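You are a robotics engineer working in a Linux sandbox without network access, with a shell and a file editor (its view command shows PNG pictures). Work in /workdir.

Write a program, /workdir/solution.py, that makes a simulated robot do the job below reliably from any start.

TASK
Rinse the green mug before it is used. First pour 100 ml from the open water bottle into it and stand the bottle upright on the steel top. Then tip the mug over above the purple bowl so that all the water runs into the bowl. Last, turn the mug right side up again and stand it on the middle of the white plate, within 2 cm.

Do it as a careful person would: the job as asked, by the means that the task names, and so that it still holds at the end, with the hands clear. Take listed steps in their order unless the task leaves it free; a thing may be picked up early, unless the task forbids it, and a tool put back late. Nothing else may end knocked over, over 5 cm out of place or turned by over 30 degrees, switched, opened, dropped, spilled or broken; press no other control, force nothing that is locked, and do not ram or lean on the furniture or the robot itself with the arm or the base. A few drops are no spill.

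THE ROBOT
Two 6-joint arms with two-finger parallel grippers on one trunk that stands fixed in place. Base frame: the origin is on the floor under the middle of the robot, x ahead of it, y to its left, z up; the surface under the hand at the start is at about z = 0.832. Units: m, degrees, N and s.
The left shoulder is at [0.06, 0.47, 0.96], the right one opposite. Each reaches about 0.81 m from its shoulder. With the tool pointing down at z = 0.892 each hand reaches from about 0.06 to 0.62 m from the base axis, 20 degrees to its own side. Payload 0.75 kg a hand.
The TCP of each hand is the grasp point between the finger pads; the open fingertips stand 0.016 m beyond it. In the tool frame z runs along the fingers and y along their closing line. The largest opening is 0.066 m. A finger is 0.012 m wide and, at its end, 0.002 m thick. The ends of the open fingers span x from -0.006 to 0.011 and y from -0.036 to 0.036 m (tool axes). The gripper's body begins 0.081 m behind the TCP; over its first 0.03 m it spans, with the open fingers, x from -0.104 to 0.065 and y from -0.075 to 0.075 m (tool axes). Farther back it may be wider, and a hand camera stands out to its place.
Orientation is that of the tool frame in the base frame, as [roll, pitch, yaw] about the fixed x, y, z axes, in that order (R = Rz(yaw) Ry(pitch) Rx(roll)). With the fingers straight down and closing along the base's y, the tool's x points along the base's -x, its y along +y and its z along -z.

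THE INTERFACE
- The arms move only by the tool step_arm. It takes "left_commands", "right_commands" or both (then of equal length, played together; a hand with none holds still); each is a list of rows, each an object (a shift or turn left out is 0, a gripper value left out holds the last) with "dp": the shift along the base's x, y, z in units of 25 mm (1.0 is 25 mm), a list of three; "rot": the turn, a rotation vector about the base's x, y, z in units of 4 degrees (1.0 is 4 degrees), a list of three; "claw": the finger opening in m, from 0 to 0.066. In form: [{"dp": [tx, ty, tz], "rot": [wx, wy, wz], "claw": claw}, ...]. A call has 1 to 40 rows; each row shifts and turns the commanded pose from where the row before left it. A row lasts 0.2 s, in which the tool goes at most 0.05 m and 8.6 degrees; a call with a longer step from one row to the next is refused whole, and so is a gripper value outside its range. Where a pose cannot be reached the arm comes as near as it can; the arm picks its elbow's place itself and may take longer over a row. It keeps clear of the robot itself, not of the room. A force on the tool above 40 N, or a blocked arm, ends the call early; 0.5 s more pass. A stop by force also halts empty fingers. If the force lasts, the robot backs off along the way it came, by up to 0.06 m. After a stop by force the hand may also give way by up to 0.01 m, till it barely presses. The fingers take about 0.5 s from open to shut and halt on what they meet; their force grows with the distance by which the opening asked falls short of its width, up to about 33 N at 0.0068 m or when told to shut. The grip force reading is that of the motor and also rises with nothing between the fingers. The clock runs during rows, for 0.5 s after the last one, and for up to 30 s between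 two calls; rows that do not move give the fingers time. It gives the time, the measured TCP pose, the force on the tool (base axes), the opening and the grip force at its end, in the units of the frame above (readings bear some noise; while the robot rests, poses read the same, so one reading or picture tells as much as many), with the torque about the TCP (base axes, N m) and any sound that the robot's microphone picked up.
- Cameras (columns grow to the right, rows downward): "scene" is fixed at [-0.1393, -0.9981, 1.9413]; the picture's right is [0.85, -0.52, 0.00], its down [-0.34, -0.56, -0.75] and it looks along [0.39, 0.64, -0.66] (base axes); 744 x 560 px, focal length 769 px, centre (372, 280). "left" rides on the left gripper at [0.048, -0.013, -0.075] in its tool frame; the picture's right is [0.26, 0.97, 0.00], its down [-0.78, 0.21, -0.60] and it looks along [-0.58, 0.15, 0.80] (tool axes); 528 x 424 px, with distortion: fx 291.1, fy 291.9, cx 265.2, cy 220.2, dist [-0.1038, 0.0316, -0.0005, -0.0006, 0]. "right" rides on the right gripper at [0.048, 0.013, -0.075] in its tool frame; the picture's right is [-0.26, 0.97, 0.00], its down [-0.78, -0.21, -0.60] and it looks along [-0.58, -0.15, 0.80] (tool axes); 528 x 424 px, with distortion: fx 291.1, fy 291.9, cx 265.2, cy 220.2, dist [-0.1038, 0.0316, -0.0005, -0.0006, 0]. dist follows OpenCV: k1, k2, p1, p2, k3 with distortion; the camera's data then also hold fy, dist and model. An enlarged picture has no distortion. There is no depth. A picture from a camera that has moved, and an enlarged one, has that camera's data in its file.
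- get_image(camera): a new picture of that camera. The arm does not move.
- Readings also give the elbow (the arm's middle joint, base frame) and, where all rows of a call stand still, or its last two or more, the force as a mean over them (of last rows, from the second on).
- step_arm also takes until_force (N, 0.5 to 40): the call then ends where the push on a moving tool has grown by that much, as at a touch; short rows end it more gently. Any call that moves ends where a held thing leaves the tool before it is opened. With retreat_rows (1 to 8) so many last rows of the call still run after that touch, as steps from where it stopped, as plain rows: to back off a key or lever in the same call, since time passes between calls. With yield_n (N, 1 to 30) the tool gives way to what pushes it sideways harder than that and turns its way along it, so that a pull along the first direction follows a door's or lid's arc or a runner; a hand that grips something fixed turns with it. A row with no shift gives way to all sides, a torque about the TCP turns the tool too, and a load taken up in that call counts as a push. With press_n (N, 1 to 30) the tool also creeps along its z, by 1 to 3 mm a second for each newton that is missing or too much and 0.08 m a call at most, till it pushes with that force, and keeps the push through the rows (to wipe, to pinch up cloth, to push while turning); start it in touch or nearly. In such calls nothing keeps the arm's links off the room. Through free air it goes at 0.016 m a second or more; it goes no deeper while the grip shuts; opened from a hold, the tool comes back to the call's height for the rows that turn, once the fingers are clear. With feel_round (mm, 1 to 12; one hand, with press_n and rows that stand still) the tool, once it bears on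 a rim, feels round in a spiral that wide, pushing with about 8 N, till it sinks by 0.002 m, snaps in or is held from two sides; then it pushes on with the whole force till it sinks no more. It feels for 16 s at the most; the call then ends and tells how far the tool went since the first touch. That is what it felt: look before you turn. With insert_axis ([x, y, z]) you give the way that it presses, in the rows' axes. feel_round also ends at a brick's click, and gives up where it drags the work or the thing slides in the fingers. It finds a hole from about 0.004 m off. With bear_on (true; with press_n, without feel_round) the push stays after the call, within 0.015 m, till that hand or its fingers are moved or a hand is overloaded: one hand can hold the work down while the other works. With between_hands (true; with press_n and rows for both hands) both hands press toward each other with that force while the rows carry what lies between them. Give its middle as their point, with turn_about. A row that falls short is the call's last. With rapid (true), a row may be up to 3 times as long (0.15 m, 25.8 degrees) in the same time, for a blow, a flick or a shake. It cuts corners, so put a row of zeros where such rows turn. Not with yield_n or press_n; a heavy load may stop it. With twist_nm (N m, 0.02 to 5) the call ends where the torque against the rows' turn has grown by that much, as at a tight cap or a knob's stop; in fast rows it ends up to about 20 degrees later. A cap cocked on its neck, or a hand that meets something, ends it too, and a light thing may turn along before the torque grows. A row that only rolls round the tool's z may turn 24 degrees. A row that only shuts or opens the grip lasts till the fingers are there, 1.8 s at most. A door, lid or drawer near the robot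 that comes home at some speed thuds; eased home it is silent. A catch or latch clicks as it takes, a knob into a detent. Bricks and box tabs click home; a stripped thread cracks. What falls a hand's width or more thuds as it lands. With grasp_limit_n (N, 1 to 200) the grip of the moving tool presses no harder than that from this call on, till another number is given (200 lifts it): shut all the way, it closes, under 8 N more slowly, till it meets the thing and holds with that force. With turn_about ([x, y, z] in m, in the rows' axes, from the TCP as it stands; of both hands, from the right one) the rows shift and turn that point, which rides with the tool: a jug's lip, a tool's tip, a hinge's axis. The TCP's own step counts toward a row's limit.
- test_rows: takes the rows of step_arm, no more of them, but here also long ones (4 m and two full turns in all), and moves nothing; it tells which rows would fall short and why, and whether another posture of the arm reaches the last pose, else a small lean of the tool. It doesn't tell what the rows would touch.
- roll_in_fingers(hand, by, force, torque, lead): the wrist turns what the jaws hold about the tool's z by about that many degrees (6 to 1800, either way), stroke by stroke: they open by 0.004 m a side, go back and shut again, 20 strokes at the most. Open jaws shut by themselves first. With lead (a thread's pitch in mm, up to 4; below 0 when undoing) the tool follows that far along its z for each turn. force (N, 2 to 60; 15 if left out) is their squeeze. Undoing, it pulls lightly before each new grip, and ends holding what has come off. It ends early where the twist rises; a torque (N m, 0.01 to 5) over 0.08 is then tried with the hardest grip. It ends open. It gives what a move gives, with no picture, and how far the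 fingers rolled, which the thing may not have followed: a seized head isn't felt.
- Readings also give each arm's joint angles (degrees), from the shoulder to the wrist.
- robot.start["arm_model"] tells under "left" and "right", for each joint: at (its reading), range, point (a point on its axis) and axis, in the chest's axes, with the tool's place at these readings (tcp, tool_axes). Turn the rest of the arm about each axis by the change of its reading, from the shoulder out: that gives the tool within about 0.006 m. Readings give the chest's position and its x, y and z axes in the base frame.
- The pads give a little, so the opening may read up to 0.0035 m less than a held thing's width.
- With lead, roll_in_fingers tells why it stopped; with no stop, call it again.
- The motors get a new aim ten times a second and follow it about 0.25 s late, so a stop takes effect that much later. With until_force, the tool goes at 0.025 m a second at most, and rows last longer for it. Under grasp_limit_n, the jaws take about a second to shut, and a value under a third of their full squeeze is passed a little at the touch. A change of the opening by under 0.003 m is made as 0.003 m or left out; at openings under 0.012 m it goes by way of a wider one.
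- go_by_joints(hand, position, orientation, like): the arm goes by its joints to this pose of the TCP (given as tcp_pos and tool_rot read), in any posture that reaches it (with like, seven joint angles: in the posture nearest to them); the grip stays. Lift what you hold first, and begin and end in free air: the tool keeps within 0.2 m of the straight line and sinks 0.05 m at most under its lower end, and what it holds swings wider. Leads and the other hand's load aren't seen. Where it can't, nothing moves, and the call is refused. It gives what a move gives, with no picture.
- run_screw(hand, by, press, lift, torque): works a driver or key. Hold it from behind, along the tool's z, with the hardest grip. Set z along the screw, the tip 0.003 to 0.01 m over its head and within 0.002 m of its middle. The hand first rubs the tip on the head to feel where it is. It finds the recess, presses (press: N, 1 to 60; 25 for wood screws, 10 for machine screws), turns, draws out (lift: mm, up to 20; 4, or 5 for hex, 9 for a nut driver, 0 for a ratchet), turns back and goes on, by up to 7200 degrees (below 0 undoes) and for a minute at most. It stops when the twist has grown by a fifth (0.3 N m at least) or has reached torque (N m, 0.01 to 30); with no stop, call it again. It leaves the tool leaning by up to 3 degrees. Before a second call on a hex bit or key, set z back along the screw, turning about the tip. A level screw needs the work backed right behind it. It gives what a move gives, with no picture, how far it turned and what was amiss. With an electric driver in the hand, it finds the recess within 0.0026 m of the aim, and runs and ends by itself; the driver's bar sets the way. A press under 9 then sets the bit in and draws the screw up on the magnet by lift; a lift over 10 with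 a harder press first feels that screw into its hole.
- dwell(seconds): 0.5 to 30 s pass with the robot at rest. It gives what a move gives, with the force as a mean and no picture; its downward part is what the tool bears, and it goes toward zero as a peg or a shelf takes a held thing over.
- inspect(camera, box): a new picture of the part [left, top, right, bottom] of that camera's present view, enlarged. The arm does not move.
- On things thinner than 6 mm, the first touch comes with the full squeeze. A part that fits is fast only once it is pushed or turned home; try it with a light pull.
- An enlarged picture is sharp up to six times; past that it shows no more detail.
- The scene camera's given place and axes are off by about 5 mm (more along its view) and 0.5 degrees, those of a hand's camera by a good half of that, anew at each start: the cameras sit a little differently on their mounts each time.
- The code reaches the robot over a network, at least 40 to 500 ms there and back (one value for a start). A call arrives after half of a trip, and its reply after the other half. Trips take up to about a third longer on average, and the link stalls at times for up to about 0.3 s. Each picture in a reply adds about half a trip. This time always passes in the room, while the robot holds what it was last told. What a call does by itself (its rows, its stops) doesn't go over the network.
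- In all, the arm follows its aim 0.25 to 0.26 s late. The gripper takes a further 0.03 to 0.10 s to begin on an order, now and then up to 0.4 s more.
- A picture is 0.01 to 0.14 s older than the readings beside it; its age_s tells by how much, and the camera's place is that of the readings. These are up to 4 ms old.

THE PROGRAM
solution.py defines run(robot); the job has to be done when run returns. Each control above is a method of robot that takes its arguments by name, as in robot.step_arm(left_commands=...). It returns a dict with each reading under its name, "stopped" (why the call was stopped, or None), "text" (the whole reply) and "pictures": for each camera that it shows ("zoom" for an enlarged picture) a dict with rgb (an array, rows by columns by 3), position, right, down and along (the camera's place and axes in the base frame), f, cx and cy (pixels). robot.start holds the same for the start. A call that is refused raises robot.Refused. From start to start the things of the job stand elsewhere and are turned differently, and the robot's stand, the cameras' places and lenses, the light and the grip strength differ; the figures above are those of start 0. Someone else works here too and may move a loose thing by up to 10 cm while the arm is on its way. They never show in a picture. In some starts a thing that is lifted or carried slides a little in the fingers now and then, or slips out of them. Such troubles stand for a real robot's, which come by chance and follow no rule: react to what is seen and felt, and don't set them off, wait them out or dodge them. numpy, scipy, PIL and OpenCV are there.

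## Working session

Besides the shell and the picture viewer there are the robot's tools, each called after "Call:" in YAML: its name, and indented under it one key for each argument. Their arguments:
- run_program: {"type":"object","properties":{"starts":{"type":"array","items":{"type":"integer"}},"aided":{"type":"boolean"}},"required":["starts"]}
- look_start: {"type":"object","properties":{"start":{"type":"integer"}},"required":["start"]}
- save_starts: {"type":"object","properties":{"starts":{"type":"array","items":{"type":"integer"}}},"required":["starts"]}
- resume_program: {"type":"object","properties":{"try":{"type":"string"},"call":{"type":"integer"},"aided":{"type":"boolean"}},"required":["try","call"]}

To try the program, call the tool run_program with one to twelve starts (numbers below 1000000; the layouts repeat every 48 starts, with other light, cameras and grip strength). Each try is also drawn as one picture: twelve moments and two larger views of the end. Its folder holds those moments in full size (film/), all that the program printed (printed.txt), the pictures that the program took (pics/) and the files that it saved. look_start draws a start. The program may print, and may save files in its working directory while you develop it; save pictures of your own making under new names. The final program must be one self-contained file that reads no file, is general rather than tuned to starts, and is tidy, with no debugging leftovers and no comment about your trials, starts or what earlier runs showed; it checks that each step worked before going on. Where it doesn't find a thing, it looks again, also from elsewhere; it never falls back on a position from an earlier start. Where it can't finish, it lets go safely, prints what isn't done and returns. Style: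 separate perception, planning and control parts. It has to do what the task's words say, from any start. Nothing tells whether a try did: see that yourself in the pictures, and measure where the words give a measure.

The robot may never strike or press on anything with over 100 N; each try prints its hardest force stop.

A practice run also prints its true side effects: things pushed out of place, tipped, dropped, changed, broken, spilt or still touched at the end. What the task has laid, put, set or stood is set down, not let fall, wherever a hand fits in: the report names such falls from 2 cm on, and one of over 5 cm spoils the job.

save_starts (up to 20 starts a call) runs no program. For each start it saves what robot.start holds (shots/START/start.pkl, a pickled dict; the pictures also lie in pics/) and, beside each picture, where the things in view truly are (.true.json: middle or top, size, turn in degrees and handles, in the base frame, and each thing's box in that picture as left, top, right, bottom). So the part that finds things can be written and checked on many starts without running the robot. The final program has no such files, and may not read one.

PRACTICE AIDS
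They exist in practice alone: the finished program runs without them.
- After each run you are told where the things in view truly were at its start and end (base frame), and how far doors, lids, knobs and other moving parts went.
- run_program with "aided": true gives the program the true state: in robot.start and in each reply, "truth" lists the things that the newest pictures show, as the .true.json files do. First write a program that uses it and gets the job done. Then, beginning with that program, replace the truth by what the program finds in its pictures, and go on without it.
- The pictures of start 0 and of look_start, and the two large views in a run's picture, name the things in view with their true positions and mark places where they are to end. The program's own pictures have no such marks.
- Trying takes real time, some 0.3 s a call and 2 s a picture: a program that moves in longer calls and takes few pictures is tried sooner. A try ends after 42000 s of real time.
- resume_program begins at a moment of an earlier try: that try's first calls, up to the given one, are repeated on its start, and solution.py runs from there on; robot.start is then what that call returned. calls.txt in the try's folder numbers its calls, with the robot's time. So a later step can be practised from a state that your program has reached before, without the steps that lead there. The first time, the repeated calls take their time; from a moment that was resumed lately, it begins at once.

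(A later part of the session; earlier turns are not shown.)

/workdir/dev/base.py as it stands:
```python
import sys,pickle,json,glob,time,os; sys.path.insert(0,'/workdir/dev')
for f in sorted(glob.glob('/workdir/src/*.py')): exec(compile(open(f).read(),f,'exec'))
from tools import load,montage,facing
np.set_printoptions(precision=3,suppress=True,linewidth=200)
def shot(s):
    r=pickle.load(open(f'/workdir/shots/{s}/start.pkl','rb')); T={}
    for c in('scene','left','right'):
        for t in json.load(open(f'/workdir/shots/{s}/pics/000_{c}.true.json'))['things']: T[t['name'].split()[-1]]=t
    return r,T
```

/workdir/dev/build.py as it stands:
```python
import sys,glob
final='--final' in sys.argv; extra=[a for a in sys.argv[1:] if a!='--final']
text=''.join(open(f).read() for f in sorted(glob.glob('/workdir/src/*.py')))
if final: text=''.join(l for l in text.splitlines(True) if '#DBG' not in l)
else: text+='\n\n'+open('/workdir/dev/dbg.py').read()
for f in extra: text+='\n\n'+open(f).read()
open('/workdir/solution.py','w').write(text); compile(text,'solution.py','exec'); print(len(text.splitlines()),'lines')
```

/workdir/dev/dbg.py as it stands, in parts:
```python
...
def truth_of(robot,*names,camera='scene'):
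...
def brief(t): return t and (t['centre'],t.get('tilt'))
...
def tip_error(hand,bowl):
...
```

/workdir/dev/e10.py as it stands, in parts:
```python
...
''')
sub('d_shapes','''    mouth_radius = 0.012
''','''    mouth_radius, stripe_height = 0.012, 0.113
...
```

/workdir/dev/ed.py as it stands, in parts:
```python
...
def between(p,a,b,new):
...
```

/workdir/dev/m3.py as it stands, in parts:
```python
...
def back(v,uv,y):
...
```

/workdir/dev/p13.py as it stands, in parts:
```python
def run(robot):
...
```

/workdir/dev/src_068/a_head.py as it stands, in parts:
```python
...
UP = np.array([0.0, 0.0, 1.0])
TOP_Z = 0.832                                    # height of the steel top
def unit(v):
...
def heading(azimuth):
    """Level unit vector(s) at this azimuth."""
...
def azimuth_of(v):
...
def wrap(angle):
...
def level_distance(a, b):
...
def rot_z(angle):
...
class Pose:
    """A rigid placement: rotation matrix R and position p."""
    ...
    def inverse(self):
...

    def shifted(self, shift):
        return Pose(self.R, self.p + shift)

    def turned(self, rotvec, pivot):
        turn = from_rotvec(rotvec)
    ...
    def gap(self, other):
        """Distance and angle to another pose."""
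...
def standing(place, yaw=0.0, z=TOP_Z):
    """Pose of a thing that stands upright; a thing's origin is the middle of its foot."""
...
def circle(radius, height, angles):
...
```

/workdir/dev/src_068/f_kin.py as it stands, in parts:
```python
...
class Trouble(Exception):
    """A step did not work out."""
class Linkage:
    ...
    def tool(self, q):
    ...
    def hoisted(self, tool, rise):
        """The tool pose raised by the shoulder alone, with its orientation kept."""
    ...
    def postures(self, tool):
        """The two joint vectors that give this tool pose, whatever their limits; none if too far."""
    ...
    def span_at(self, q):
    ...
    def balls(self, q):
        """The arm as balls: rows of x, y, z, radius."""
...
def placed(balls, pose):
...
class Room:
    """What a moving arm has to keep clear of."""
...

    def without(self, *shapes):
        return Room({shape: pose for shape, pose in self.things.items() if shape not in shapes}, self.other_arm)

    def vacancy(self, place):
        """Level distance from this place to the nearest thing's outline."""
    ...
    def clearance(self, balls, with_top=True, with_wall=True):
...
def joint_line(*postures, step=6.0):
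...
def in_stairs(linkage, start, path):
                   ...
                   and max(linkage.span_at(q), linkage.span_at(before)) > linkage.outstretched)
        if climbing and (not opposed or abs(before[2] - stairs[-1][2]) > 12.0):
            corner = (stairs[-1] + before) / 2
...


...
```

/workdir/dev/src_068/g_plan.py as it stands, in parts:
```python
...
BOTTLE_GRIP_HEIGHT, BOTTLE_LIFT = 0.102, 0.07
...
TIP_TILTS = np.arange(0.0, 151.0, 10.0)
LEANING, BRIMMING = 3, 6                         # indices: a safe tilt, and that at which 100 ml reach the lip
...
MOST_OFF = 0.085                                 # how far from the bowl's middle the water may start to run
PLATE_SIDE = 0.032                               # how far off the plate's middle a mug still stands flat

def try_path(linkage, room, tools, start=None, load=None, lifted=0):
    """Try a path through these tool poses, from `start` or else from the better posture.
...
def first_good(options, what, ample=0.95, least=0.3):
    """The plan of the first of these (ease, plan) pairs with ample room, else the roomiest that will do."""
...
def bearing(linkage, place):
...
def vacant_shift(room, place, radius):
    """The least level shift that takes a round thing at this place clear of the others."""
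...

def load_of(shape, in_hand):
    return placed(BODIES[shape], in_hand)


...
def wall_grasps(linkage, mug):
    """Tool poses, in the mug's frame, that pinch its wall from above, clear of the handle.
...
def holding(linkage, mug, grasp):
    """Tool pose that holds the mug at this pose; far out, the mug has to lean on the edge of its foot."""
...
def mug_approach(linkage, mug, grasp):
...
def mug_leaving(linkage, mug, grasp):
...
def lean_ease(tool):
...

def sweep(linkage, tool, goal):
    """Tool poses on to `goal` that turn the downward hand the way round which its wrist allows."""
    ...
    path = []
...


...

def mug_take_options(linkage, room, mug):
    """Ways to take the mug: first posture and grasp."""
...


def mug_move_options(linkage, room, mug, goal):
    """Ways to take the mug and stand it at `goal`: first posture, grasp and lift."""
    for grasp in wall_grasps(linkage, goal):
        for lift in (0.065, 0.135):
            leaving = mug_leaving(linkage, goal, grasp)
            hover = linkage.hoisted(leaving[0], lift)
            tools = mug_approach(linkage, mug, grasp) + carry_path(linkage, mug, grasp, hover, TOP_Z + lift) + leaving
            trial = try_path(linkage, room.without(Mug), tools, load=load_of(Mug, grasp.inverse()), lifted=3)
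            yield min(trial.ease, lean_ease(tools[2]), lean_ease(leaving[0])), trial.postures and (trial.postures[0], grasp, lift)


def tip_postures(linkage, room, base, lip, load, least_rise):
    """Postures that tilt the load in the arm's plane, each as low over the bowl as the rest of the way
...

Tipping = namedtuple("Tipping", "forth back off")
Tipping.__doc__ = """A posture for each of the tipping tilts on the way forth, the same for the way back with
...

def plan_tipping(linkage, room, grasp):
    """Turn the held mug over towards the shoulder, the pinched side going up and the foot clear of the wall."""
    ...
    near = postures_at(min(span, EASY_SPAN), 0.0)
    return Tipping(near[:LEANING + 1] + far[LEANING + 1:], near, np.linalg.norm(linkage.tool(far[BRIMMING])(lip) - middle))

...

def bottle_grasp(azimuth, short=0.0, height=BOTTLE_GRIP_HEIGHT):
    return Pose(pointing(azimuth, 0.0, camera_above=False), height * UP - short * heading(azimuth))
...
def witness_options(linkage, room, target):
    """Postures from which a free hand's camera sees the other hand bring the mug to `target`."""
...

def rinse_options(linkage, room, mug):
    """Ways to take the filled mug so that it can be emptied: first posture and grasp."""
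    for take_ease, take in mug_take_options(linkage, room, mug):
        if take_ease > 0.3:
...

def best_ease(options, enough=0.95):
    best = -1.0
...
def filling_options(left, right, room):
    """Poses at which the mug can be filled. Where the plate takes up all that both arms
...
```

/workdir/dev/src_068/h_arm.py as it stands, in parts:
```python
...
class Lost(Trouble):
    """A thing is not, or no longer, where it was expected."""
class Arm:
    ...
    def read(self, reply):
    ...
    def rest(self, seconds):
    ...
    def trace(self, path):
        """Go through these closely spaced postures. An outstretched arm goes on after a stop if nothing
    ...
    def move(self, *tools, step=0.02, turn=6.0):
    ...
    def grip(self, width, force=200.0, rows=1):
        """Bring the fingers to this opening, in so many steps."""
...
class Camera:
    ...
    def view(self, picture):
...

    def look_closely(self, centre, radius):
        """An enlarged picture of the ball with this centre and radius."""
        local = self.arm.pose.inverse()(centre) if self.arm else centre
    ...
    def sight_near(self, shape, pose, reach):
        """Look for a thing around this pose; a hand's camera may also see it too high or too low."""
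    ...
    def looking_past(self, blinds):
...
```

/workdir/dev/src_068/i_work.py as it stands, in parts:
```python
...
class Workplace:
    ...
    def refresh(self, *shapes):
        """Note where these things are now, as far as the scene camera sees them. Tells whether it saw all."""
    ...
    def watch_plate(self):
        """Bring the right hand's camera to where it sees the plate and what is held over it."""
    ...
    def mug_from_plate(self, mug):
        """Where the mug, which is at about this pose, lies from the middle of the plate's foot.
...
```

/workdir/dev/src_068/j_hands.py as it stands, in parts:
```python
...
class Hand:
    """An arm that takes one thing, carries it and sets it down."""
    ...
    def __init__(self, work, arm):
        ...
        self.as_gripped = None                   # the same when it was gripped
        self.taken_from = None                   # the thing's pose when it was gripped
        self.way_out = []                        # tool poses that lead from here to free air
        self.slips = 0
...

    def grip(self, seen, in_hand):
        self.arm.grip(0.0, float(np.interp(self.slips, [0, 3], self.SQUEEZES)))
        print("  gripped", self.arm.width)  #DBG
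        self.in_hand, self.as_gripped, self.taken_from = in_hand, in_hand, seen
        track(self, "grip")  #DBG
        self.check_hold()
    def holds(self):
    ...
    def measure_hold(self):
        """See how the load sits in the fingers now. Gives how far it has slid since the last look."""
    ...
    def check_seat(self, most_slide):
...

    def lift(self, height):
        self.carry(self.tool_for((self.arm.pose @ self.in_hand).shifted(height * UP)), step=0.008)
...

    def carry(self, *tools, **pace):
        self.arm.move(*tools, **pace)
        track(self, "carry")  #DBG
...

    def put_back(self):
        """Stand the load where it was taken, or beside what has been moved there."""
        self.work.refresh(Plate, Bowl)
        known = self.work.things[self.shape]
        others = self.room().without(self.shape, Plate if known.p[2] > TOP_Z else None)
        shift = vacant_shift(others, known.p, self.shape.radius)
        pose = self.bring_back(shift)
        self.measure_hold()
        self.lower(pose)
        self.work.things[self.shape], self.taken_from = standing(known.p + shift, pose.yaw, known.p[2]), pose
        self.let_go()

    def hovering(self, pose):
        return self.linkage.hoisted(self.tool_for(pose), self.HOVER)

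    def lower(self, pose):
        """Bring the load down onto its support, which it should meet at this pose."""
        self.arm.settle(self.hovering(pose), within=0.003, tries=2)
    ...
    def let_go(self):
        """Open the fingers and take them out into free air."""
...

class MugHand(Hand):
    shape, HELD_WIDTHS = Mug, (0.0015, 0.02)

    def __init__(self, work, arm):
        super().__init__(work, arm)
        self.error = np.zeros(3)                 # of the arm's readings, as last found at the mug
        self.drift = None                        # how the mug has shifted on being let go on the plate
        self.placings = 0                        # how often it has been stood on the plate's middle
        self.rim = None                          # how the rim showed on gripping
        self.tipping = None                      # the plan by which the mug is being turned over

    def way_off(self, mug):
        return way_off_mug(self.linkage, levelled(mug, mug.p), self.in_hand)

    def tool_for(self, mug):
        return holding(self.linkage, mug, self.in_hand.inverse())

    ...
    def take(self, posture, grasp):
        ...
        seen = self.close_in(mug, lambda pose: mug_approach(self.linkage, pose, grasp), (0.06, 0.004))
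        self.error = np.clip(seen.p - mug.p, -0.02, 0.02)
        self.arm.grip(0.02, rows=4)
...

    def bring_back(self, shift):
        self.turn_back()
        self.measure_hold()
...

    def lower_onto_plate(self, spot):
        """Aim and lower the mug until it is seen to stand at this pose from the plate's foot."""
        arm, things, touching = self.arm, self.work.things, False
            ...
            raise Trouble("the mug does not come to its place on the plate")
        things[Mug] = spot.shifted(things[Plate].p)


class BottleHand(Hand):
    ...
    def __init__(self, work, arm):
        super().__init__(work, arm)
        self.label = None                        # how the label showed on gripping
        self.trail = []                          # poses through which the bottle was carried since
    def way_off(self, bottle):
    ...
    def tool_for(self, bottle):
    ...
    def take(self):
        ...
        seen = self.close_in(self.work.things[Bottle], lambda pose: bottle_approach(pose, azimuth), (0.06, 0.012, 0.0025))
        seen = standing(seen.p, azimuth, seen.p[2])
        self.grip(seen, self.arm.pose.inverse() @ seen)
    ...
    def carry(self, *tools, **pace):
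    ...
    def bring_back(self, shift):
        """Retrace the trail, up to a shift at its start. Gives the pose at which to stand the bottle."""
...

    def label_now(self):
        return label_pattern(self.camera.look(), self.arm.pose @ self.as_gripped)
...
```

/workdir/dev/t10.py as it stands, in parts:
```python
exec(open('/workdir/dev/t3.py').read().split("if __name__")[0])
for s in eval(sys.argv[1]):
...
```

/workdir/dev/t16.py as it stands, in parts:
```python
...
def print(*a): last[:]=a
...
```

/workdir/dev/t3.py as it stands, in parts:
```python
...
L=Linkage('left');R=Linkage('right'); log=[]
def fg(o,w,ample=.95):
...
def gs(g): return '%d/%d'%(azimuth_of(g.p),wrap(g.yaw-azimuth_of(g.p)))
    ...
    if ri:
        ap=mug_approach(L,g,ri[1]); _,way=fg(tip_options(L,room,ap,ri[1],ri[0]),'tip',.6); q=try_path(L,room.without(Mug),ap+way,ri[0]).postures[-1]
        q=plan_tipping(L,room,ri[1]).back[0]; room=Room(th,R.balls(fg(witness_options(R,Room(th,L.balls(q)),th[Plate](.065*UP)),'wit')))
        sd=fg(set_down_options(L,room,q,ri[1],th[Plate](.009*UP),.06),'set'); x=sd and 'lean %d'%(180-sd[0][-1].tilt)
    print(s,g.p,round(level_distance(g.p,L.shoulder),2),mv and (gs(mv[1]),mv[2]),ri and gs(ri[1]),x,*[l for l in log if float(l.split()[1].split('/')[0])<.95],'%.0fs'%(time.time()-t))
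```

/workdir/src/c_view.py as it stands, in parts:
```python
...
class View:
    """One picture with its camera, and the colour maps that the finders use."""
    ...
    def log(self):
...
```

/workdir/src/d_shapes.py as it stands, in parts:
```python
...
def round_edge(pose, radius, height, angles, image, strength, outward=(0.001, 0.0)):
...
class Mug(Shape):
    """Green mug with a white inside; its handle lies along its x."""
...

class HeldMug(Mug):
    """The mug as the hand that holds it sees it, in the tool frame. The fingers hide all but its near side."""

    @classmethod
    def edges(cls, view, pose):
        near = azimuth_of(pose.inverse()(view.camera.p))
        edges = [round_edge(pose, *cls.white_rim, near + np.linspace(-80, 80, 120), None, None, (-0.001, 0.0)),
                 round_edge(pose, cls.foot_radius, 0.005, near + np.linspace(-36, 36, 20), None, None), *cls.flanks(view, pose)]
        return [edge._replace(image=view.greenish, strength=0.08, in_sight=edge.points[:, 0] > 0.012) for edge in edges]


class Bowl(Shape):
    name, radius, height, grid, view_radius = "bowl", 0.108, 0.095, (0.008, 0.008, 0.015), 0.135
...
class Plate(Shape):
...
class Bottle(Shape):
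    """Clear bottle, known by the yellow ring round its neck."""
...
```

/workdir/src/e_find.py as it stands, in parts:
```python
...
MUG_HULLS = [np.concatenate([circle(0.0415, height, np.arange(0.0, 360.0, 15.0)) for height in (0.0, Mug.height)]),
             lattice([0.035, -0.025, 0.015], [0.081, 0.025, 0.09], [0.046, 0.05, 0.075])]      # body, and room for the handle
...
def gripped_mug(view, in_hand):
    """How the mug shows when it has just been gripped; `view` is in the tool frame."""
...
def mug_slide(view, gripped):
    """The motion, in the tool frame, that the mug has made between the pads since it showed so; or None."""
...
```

```bash
cd /workdir; python3 - <<'E'
import sys; sys.path.insert(0,'dev'); from ed import *
between('d_shapes','class HeldMug(Mug):','class Bowl(Shape):','''class HeldMug(Mug):
    """The mug as the hand that holds it sees it, in the tool frame: the rim in front of the fingers."""

    @classmethod
    def edges(cls, view, pose):
        near = azimuth_of(pose.inverse()(view.camera.p)) + np.linspace(-80, 80, 120)
        rim = round_edge(pose, *cls.white_rim, near, view.greenish, 0.08, (-0.001, 0.0))
        return [rim._replace(in_sight=rim.points[:, 0] > 0.012)]


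''')
sub('f_kin','''    def without(self, *shapes):''','''    def shifted(self, shift):
        return Room({shape: pose.shifted(shift) for shape, pose in self.things.items()}, self.other_arm)

    def without(self, *shapes):''')
sub('f_kin','stairs[-1][2]) > 12.0','stairs[-1][2]) > 7.0')
sub('g_plan','''PLATE_SIDE = 0.032 ''','''BOWL_BERTH = 0.23                                # how far from the bowl's middle the mug is carried past
PLATE_SIDE = 0.032 ''')
sub('g_plan','''def load_of(shape, in_hand):''','''def flat_place(room, place):
    """The nearest place at which the mug stands flat: in the plate's well or on the bare top."""
    plate = room.things[Plate]
    if level_distance(place, plate.p) < 0.11:
        return plate.p + circle(0.8 * PLATE_SIDE, Plate.well_height, azimuth_of(place - plate.p))
    return standing(place + vacant_shift(room.without(Mug), place, Mug.radius + 0.02), z=plate.p[2]).p


def load_of(shape, in_hand):''')
between('g_plan','def sweep(linkage','def mug_take_options','''def low_way(linkage, room, mug, goal, grasp):
    """Upright poses of the held mug, a short step apart, that lead round the bowl to above `goal`.

    Its foot stays so low that a mug that slips comes to stand before it leaves the fingers.
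    The hand turns the way round which its wrist allows.
    """
    bowl, plate = room.things[Bowl].p, room.things[Plate].p
    yaws = np.linspace(*(limit + (pose.yaw - limit) % 360.0 for pose in (mug, goal)
                         for limit in [bearing(linkage, pose.p) - grasp.yaw]))
    away = (np.linspace(mug.p, goal.p) - bowl) * [1, 1, 0]
    apart, gone = np.linalg.norm(away, axis=1), np.linspace(0.0, level_distance(mug.p, goal.p))
    berth = np.minimum(np.minimum(apart[0] + 2 * gone, apart[-1] + 2 * gone[::-1]), BOWL_BERTH)
    way = np.column_stack([(bowl + unit(away) * np.maximum(apart, berth)[:, None])[:, :2], yaws])
    steps = np.cumsum(np.linalg.norm(np.diff(way, axis=0, prepend=way[:1]) / [0.045, 0.045, 45.0], axis=1))
    poses = []
    for step in np.linspace(0.0, steps[-1], int(steps[-1]) + 2):
        x, y, yaw = (np.interp(step, steps, column) for column in way.T)
        height = np.interp(level_distance((x, y), plate), [0.03, 0.07, 0.195, 0.235], [0.038, 0.048, 0.048, 0.03])
        poses.append(standing((x, y), yaw, plate[2] + height))
    return poses


def try_carry(linkage, room, before, grasp, goal, after=(), start=None):
    """Try to go on from the tool poses `before` with the mug, to above `goal` and through `after`."""
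    way = [holding(linkage, pose, grasp) for pose in low_way(linkage, room, before[-1] @ grasp.inverse(), goal, grasp)]
    load = load_of(Mug, grasp.inverse())
    return try_path(linkage, room.without(Mug, Plate), [*before, *way, *after], start, load, lifted=len(before) + 1)


''')
between('g_plan','def mug_move_options','def tip_postures','''def mug_move_options(linkage, room, mug, goal):
    """Ways to take the mug and stand it at `goal`: first posture and grasp."""
    for grasp in wall_grasps(linkage, goal):
        approach, leaving = mug_approach(linkage, mug, grasp), mug_leaving(linkage, goal, grasp)
        trial = try_carry(linkage, room, approach, grasp, goal, leaving)
        yield min(trial.ease, lean_ease(approach[-1]), lean_ease(leaving[0])), trial.postures and (trial.postures[0], grasp)


''')
between('g_plan','Tipping = namedtuple','def plan_tipping','''Tipping = namedtuple("Tipping", "beside forth back off")
Tipping.__doc__ = """The mug's pose beside the bowl before and after, a posture for each of the tipping tilts,
the same for the way back with the arm drawn in, and how far from the bowl's middle the water starts to run."""


''')
between('g_plan','    return Tipping(near[:LEANING','def bottle_grasp','''    beside = Pose(upright @ grasp.R.T, room.things[Bowl].p + circle(BOWL_BERTH, 0.03, 180.0 + ahead / 2))
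    off = np.linalg.norm(linkage.tool(far[BRIMMING])(lip) - middle)
    return Tipping(beside, near[:LEANING + 1] + far[LEANING + 1:], near, off)


def rinse_options(linkage, room, mug):
    """Ways to take the filled mug so that it can be emptied: first posture and grasp."""
    for ease, take in mug_take_options(linkage, room, mug):
        if ease > 0.05:
            grasp = take[1]
            tipping = plan_tipping(linkage, room, grasp)
            trial = try_carry(linkage, room, mug_approach(linkage, mug, grasp), grasp, tipping.beside)
            yield min(ease, trial.ease, (MOST_OFF + 0.01 - tipping.off) / 0.03), trial.postures and (trial.postures[0], grasp)


def set_down_options(linkage, room, start, grasp, place):
    """Poses at which the held mug can be stood at this place and left there."""
    for turn in (0.0, 25.0, -25.0, 60.0, -60.0, 120.0, -120.0):
        mug = standing(place, bearing(linkage, place) + 180.0 + turn - azimuth_of(grasp.p), place[2])
        leaving = mug_leaving(linkage, mug, grasp)
        trial = try_carry(linkage, room, [linkage.tool(start)], grasp, mug, leaving, start)
        yield min(trial.ease, lean_ease(leaving[0])), trial.postures and mug


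''')
between('g_plan','''def rinse_options(linkage, room, mug):
    """Ways to take the filled mug so that it can be emptied: first posture and grasp."""
    for take_ease''','def best_ease','')
between('h_arm','''    def look_closely(self, centre, radius):''','''        """An enlarged picture of the ball''','''    def look_in_hand(self):
        """A picture with the camera's place given in the tool frame."""
        picture = self.robot.get_image(camera=self.name)["pictures"][self.name]
        return View(picture, Pose(p=self.mount_error) @ self.arm.pose.inverse())

    def look_closely(self, centre, radius):
''')
between('j_hands','    def lift(self, height):','    def carry(self, *tools','')
between('j_hands','    def put_back(self):\n        """Stand the load where','    def hovering','')
between('j_hands','class MugHand(Hand):','    def way_off(self, mug)','''class MugHand(Hand):
    shape, HELD_WIDTHS = Mug, (0.0015, 0.02)

    def __init__(self, work, arm):
        super().__init__(work, arm)
        self.error = np.zeros(3)                 # of the arm's readings, as last found at the mug
        self.drift = None                        # how the mug has shifted on being let go on the plate
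        self.placings = 0                        # how often it has been stood on the plate's middle
        self.first_look = None                   # how the mug showed on gripping
        self.tipping = None                      # the plan by which the mug is being turned over

    def room_as_read(self):
        """The room with the things where the arm's readings have them."""
        return self.room().shifted(self.error)

''')
between('j_hands','        self.error = np.clip(seen.p','    def lower_onto_plate','''        self.error = np.clip(seen.p - mug.p, -0.03, 0.03)
        self.arm.grip(0.02, rows=4)
        self.grip(grasp.inverse())
        self.first_look = gripped_mug(self.camera.look_in_hand(), self.in_hand)
        print("@@ took", round(azimuth_of(grasp.p)), round(wrap(grasp.yaw - azimuth_of(grasp.p))), self.arm.width, (self.error * 1e3).round(), "lean", round(180 - self.arm.pose.tilt))  #DBG

    def seen_hold(self):
        slide = mug_slide(self.camera.look_in_hand(), self.first_look)
        return slide and slide @ self.as_gripped

    def carry_to(self, goal, most_slide=Hand.MOST_SLIDE):
        """Carry the mug low over the top to above this pose, seeing at each step how it is held."""
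        for pose in low_way(self.linkage, self.room_as_read(), self.arm.pose @ self.in_hand, goal, self.in_hand.inverse()):
            self.carry(self.tool_for(pose), step=0.0115, turn=7.5)
            self.measure_hold()
            self.check_seat(most_slide)

    def set_down(self, goal):
        self.lower(goal)
        self.work.things[Mug] = goal.shifted(-self.error)
        self.let_go()

    def put_back(self):
        """Stand the mug at the nearest flat place."""
        self.turn_back()
        self.work.refresh(Plate, Bowl)
        self.measure_hold()
        mug = self.arm.pose @ self.in_hand
        goal = Pose(rot_z(mug.yaw), flat_place(self.room_as_read(), mug.p))
        self.carry_to(goal, most_slide=np.inf)
        self.set_down(goal)

    def relocate(self):
        """Take the mug from above and stand it where it can be filled and taken up again."""
        things = self.work.things
        goal = first_good(filling_options(self.linkage, self.work.right.linkage, self.room()), "place the mug for filling")
        print("@@ relocate", goal.p)  #DBG
        on_plate, plate = goal.p[2] > TOP_Z, things[Plate]
        self.take(*first_good(mug_move_options(self.linkage, self.room(), things[Mug], goal), "move the mug"))
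        self.work.refresh(Plate, Bowl)
        if level_distance(things[Plate].p, plate.p) > 0.02 or not on_plate and self.room().without(Mug).vacancy(goal.p) < 0.065:
            raise Lost("the place for filling has changed")
        if on_plate:
            self.work.watch_plate()
        self.carry_to(goal.shifted(self.error))
        if on_plate:
            self.lower_onto_plate(goal.shifted(-plate.p))
        else:
            self.set_down(goal.shifted(self.error))
        print("@@ stood", brief(truth_of(self.arm.robot, camera="left").get("mug")), round(goal.yaw))  #DBG

    def turn_through(self, postures, pace):
        """Go through these postures, the mug's tilt changing by `pace` at each step."""
        self.arm.trace(joint_line(self.arm.joints, *postures, step=np.array([2.0, 1.5, 3.0, 6.0, pace, 7.0])))

    def turn_back(self):
        """Turn the hand upright, and bring the mug down beside the bowl."""
        if self.tipping:
            nearest = np.argmin(np.abs(TIP_TILTS - (180.0 - self.arm.pose.tilt)))
            self.turn_through(self.tipping.back[nearest::-1], 5.1)
            beside, self.tipping = self.tipping.beside, None
            if self.holds():
                self.carry(self.tool_for(beside), step=0.015)

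    def tipping_plan(self):
        return plan_tipping(self.linkage, self.room_as_read(), self.in_hand.inverse())

    def bring_beside_bowl(self):
        """Carry the mug until the bowl is seen to stand beside it."""
        things = self.work.things
        for _ in range(3):
            before = things[Bowl]
            self.carry_to(self.tipping_plan().beside)
            if not self.work.refresh(Bowl):
                self.overlook_bowl()
            if level_distance(things[Bowl].p, before.p) < 0.03:
                return
        raise Lost("the bowl does not stay where it was")

    def overlook_bowl(self):
        """Raise the mug until the hand's camera sees past it, and note where the bowl is."""
        self.tipping = self.tipping_plan()
        self.turn_through(self.tipping.back[:3], 3.4)
        self.carry(self.linkage.hoisted(self.arm.pose, 0.08), step=0.015)
        camera = self.camera.looking_past([self.in_hand(hull) for hull in MUG_HULLS])
        seen = camera.sight_near(Bowl, self.room_as_read().things[Bowl], 0.13)
        print("@@ overlook", seen and (seen.p - self.error - self.work.things[Bowl].p, seen.tilt))  #DBG
        if seen and seen.tilt < 10.0:
            self.work.things[Bowl] = standing(seen.p - self.error)
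        self.turn_back()

    def empty(self):
        """Take the mug and hold it over the bowl, mouth down, until it has drained."""
        arm, things = self.arm, self.work.things
        self.work.refresh(Mug, Plate, Bowl)
        self.take(*first_good(rinse_options(self.linkage, self.room(), things[Mug]), "take the mug", ample=0.5, least=0.05))
        self.bring_beside_bowl()
        bowl, tipping = things[Bowl], self.tipping_plan()
        if tipping.off > MOST_OFF:
            raise Trouble("the bowl is out of reach")
        self.tipping = tipping
        self.turn_through(tipping.forth[:BRIMMING], 3.4)
        print("@@ brim", round(tipping.off, 3), (arm.joints - tipping.forth[BRIMMING - 1]).round(1), tip_error(self, bowl.shifted(self.error)))  #DBG
        self.work.refresh(Bowl)
        if level_distance(things[Bowl].p, bowl.p) > 0.04:
            raise Lost("the bowl was moved")
        if self.measure_hold() > 0.005:
            self.tipping = self.tipping_plan()
        self.turn_through(self.tipping.forth[BRIMMING - 1:], 1.5)
        arm.rest(1.5)
        print("@@ tipped", (arm.joints - self.tipping.forth[-1]).round(1), tip_error(self, bowl.shifted(self.error)))  #DBG
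        self.measure_hold()
        if (arm.pose @ self.in_hand).tilt < 120.0:
            raise Trouble("the mug did not turn far enough")

    def stand_on_plate(self):
        """Turn the mug upright, stand it on the plate's middle, let go and see where it stands."""
        things = self.work.things
        self.turn_back()
        if self.in_hand is None:
            self.take(*first_good(mug_take_options(self.linkage, self.room(), things[Mug]), "take the mug", least=0.05))
        self.work.refresh(Plate)
        self.work.watch_plate()
        self.measure_hold()
        well = things[Plate](Plate.well_height * UP) + self.error
        options = set_down_options(self.linkage, self.room_as_read(), self.arm.joints, self.in_hand.inverse(), well)
        goal = first_good(options, "set the mug down", ample=0.8, least=-1.0)
        self.carry_to(goal)
        yaw, drift = goal.yaw, self.drift
        if drift is None:                        # a leaning mug slides a little towards the shoulder as it is let go
            drift = -0.0004 * (self.arm.pose @ self.in_hand).tilt * heading(bearing(self.linkage, well))
        spot = standing(-Mug.middle * heading(yaw) - drift, yaw, Plate.well_height)
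        self.lower_onto_plate(spot)
        axis = self.work.mug_from_plate(things[Mug])
        self.drift = (drift + np.clip(axis - spot.p, -0.012, 0.012)) / 2
        miss = max(np.hypot(*point[:2]) for point in (axis, axis + 2 * Mug.middle * heading(yaw)))
        print("@@ off", round(miss * 1e3, 1), "drift rad/tan", ((axis - spot.p) @ rot_z(bearing(self.linkage, things[Mug].p)) * 1e3).round(1), "axis", (axis * 1e3).round(), round(yaw))  #DBG
        self.placings += 1
        if miss > np.interp(self.placings, [1, 4], [0.015, 0.018]):
            raise Trouble(f"the mug stands {miss * 1000:.0f} mm off the plate's middle")

''')
sub('j_hands','''        """Aim and lower the mug until it is seen to stand at this pose from the plate's foot."""''','''        """Aim and lower the mug until it is seen to stand at this pose from the plate's foot, and let go."""''')
sub('j_hands','''        things[Mug] = spot.shifted(things[Plate].p)
''','''        things[Mug] = spot.shifted(things[Plate].p)
        self.let_go()
''')
sub('j_hands','''    def grip(self, seen, in_hand):''','''    def grip(self, in_hand):''')
sub('j_hands','''        self.in_hand, self.as_gripped, self.taken_from = in_hand, in_hand, seen
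''','''        self.in_hand = self.as_gripped = in_hand
''')
sub('j_hands','''        self.taken_from = None                   # the thing's pose when it was gripped
''','')
sub('j_hands','''        self.label = None  ''','''        self.taken_from = None                   # the bottle's pose when it was gripped
        self.label = None  ''')
between('j_hands','        seen = standing(seen.p, azimuth, seen.p[2])','    def carry(self, *tools, **pace):\n        self.trail','''        self.taken_from = standing(seen.p, azimuth, seen.p[2])
        self.grip(self.arm.pose.inverse() @ self.taken_from)
        self.label, self.trail = self.label_now(), []
        self.carry(self.arm.pose.shifted(BOTTLE_LIFT * UP), step=0.008)
        self.measure_hold()
        self.check_seat(self.MOST_SLIDE)

''')
between('j_hands','    def bring_back(self, shift):\n        """Retrace','    def label_now','''    def put_back(self):
        """Retrace the trail and stand the bottle where it was taken, or beside what has been moved there."""
        self.work.refresh(Plate, Bowl)
        known = self.work.things[Bottle]
        shift = vacant_shift(self.room().without(Bottle), known.p, Bottle.radius)
        remoteness = [np.dot(pose.gap(self.arm.pose @ self.in_hand), [1.0, 0.002]) for pose in self.trail]
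        for leg in self.trail[int(np.argmin(remoteness)):0:-1], [self.trail[0].shifted(shift)]:
            self.measure_hold()
            if leg:
                self.arm.move(*map(self.tool_for, leg))
        self.measure_hold()
        self.lower(self.taken_from.shifted(shift))
        self.work.things[Bottle], self.taken_from = known.shifted(shift), self.taken_from.shifted(shift)
        self.trail = []
        self.let_go()

''')
s=open('dev/t3.py').read()
a=s.index("        ap=mug_approach"); b=s.index("    print(s,g.p")
s=s[:a]+'''        tp=plan_tipping(L,room,ri[1]); q=try_carry(L,room,mug_approach(L,g,ri[1]),ri[1],tp.beside).postures[-1]
        up=joint_line(q,tp.forth[0],step=1.5); log.append('rise %.2f/%d'%(min(room.without(Mug).clearance(placed(load_of(Mug,ri[1].inverse()),L.tool(u)),False) for u in up)/.02,len(up)))
        if abs(q-tp.forth[0]).max()>40: log.append('JUMP 0/%s'%(q-tp.forth[0]))
        room=Room(th,R.balls(fg(witness_options(R,Room(th,L.balls(q)),th[Plate](.065*UP)),'wit')))
        sd=fg(set_down_options(L,room,q,ri[1],th[Plate](.009*UP)),'set',.8); x=sd and 'lean %d'%(180-holding(L,sd,ri[1]).tilt)+' steps %d span %.2f'%(len(low_way(L,room,g,tp.beside,ri[1])),L.span_at(q))
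'''+s[b:].replace("mv and (gs(mv[1]),mv[2])","mv and gs(mv[1])")
open('dev/t3.py','w').write(s)
E
python3 dev/build.py; python3 dev/lint.py 2>&1 | tail; cat dev/p13.py; (timeout 560 python3 dev/t3.py 'range(0,48,2)' > /tmp/a.txt 2>&1 & timeout 560 python3 dev/t3.py 'range(1,48,2)' > /tmp/b.txt 2>&1; wait); sort -n /tmp/a.txt /tmp/b.txt | cut -c1-170
```

```text
2276 lines
undefined set()
once ['__call__', '__matmul__', 'torques']
def run(robot):
    job=Job(robot); job.ATTEMPTS=2
    job.work.things[Bottle]=standing([.4,-.3]); N=(Mug,Bowl,Plate)
    job.steps=[Step('relocate',job.mug.relocate,N)]+job.steps[2:]
    job.run()
0 [0.281 0.113 0.832] 0.42 -68/-96 -81/96 lean 20 steps 7 span 0.52 rinse 0.71/1 set 0.67/7 2s
1 [0.284 0.155 0.832] 0.39 -81/96 -81/96 lean 1 steps 7 span 0.57 rinse 0.80/1 1s
2 [0.403 0.063 0.839] 0.53 -81/96 -81/96 lean 0 steps 8 span 0.53 place 0.80/9 rinse 0.61/1 set 0.61/7 7s
3 [0.326 0.011 0.839] 0.53 -81/96 -81/96 lean 0 steps 8 span 0.53 place 0.80/8 rinse 0.70/1 set 0.70/7 8s
4 [ 0.407 -0.006  0.839] 0.59 -81/96 -81/96 lean 0 steps 9 span 0.55 place 0.80/6 rinse 0.62/1 set 0.62/7 4s
5 [ 0.367 -0.013  0.839] 0.57 -81/96 -81/96 lean 0 steps 9 span 0.54 place 0.80/5 rinse 0.66/1 set 0.66/7 7s
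6 [0.334 0.125 0.832] 0.44 -81/96 -81/96 lean 19 steps 7 span 0.44 rinse 0.69/1 set 0.60/7 2s
7 [0.319 0.138 0.832] 0.42 -81/96 -81/96 lean 21 steps 8 span 0.53 rinse 0.64/1 set 0.64/7 2s
8 [0.317 0.161 0.832] 0.4 -81/96 -81/96 lean 1 steps 8 span 0.53 place 0.84/9 rinse 0.63/1 set 0.63/7 9s
9 [0.334 0.127 0.832] 0.44 -81/96 -81/96 lean 16 steps 6 span 0.42 rinse 0.59/1 set 0.65/7 2s
10 [0.319 0.185 0.832] 0.39 -81/96 -81/96 lean 2 steps 7 span 0.56 place 0.84/8 bot 0.84/3 pour 0.85/5 rinse 0.67/1 set 0.67/7 4s
11 [0.342 0.03  0.839] 0.52 -81/96 -81/96 lean 0 steps 7 span 0.55 place 0.80/8 7s
12 [ 0.409 -0.09   0.832] 0.66 -81/96 -81/96 lean 0 steps 12 span 0.52 place 0.88/10 move 0.88/10 rinse 0.58/1 set 0.58/7 10s
13 [0.374 0.006 0.839] 0.56 -81/96 -81/96 lean 0 steps 11 span 0.55 place 0.80/4 rinse 0.57/1 set 0.57/7 6s
14 [0.287 0.152 0.832] 0.39 -68/-96 -81/96 lean 5 steps 8 span 0.57 rinse 0.75/1 set 0.84/1 2s
15 [ 0.352 -0.023  0.839] 0.57 -81/96 -81/96 lean 0 steps 8 span 0.53 place 0.80/5 rinse 0.70/1 set 0.70/7 5s
16 [0.29  0.183 0.832] 0.37 -81/96 -81/96 lean 0 steps 7 span 0.55 place 0.81/10 bot 0.81/3 rinse 0.71/1 set 0.71/7 6s
17 [0.289 0.146 0.832] 0.4 -81/96 -81/96 lean 3 steps 7 span 0.50 place 0.87/10 bot 0.87/6 rinse 0.66/1 set 0.66/7 10s
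18 [0.534 0.017 0.832] 0.66 -81/96 -81/96 lean 0 steps 8 span 0.54 place 0.82/10 move 0.90/10 bot 0.90/3 rinse 0.63/1 set 0.70/7 5s
19 [0.319 0.161 0.832] 0.4 -81/96 -81/96 lean 2 steps 6 span 0.54 place 0.84/8 rinse 0.71/1 set 0.71/7 6s
20 [0.416 0.06  0.839] 0.54 -81/96 -81/96 lean 0 steps 9 span 0.54 place 0.80/3 rinse 0.60/1 set 0.60/7 4s
21 [0.295 0.144 0.832] 0.4 -81/96 -81/96 lean 20 steps 8 span 0.49 rinse 0.63/1 set 0.63/7 1s
22 [0.403 0.076 0.839] 0.52 -81/96 -81/96 lean 0 steps 9 span 0.55 place 0.80/6 rinse 0.59/1 set 0.59/7 4s
23 [ 0.353 -0.02   0.839] 0.57 -81/96 -81/96 lean 0 steps 9 span 0.57 place 0.80/6 rinse 0.70/1 set 0.70/7 6s
24 [0.319 0.144 0.832] 0.42 -81/96 -81/96 lean 7 steps 8 span 0.57 place 0.86/10 rinse 0.71/1 set 0.84/1 4s
25 [ 0.37  -0.014  0.839] 0.58 -81/96 -81/96 lean 0 steps 9 span 0.56 place 0.80/4 rinse 0.68/1 set 0.68/7 6s
26 [0.407 0.012 0.839] 0.57 -81/96 -81/96 lean 0 steps 8 span 0.57 place 0.80/5 rinse 0.66/1 set 0.66/7 6s
27 [ 0.387 -0.025  0.839] 0.59 -81/96 -81/96 lean 0 steps 8 span 0.57 place 0.80/5 rinse 0.70/1 set 0.70/7 7s
28 [0.535 0.031 0.832] 0.65 -81/96 -81/96 lean 0 steps 9 span 0.47 place 0.92/10 move 0.94/10 rinse 0.68/1 set 0.68/7 9s
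29 [0.319 0.166 0.832] 0.4 -81/96 -81/96 lean 2 steps 7 span 0.54 rinse 0.68/1 set 0.68/7 1s
30 [0.418 0.075 0.839] 0.53 -81/96 -81/96 lean 0 steps 9 span 0.55 place 0.80/4 rinse 0.59/1 set 0.59/7 4s
31 [0.368 0.029 0.839] 0.54 -81/96 -81/96 lean 0 steps 10 span 0.36 place 0.80/6 rinse 0.54/1 set 0.60/7 6s
32 [0.428 0.044 0.839] 0.56 -81/96 -81/96 lean 0 steps 9 span 0.56 place 0.80/6 rinse 0.58/1 set 0.58/7 3s
33 [0.319 0.143 0.832] 0.42 -81/96 -81/96 lean 9 steps 7 span 0.57 place 0.86/8 rinse 0.68/1 set 0.68/7 8s
34 [0.277 0.185 0.832] 0.36 -81/96 -81/96 lean 0 steps 6 span 0.50 place 0.92/10 rinse 0.71/1 set 0.71/7 7s
35 [0.319 0.184 0.832] 0.39 -81/96 -81/96 lean 9 steps 8 span 0.57 place 0.87/10 bot 0.87/6 pour 0.87/5 rinse 0.63/1 set 0.63/7 5s
36 [0.276 0.15  0.832] 0.39 -81/96 -81/96 lean 2 steps 7 span 0.53 rinse 0.69/1 set 0.69/7 1s
37 [0.319 0.146 0.832] 0.41 -81/96 -81/96 lean 7 steps 6 span 0.56 rinse 0.72/1 set 0.72/7 3s
38 [0.378 0.047 0.839] 0.53 -81/96 -81/96 lean 0 steps 10 span 0.56 place 0.80/7 rinse 0.59/1 set 0.59/7 5s
39 [0.319 0.169 0.832] 0.4 -81/96 -81/96 lean 3 steps 8 span 0.50 place 0.85/9 rinse 0.59/1 set 0.59/7 3s
40 [0.286 0.174 0.832] 0.37 -81/96 -81/96 lean 10 steps 6 span 0.36 place 0.83/9 rinse 0.63/1 set 0.69/7 7s
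41 [0.385 0.018 0.839] 0.56 -81/96 -81/96 lean 0 steps 9 span 0.57 place 0.80/5 rinse 0.64/1 set 0.64/7 6s
42 [0.3   0.185 0.832] 0.37 -81/96 -81/96 lean 8 steps 6 span 0.36 place 0.85/8 bot 0.85/6 rinse 0.61/1 set 0.68/7 9s
43 [0.309 0.17  0.832] 0.39 -81/96 -81/96 lean 3 steps 7 span 0.56 place 0.90/8 rinse 0.72/1 set 0.72/7 7s
44 [0.402 0.024 0.839] 0.56 -81/96 -81/96 lean 0 steps 7 span 0.57 place 0.80/3 4s
45 [0.298 0.185 0.832] 0.37 -81/96 -81/96 lean 0 steps 7 span 0.57 place 0.92/8 4s
46 [0.402 0.045 0.839] 0.55 -81/96 -81/96 lean 0 steps 10 span 0.56 place 0.80/4 rinse 0.58/1 set 0.58/7 6s
47 [0.319 0.129 0.832] 0.43 -81/96 -81/96 lean 17 steps 7 span 0.55 rinse 0.70/1 set 0.66/7 1s
```

```bash
cd /workdir; sed -i 's/^BOWL_BERTH = 0.23 /BOWL_BERTH = 0.24 /' src/g_plan.py; sed -i 's/ATTEMPTS=2/ATTEMPTS=4/' dev/p13.py; python3 dev/build.py dev/p13.py
```

```text
2283 lines
```

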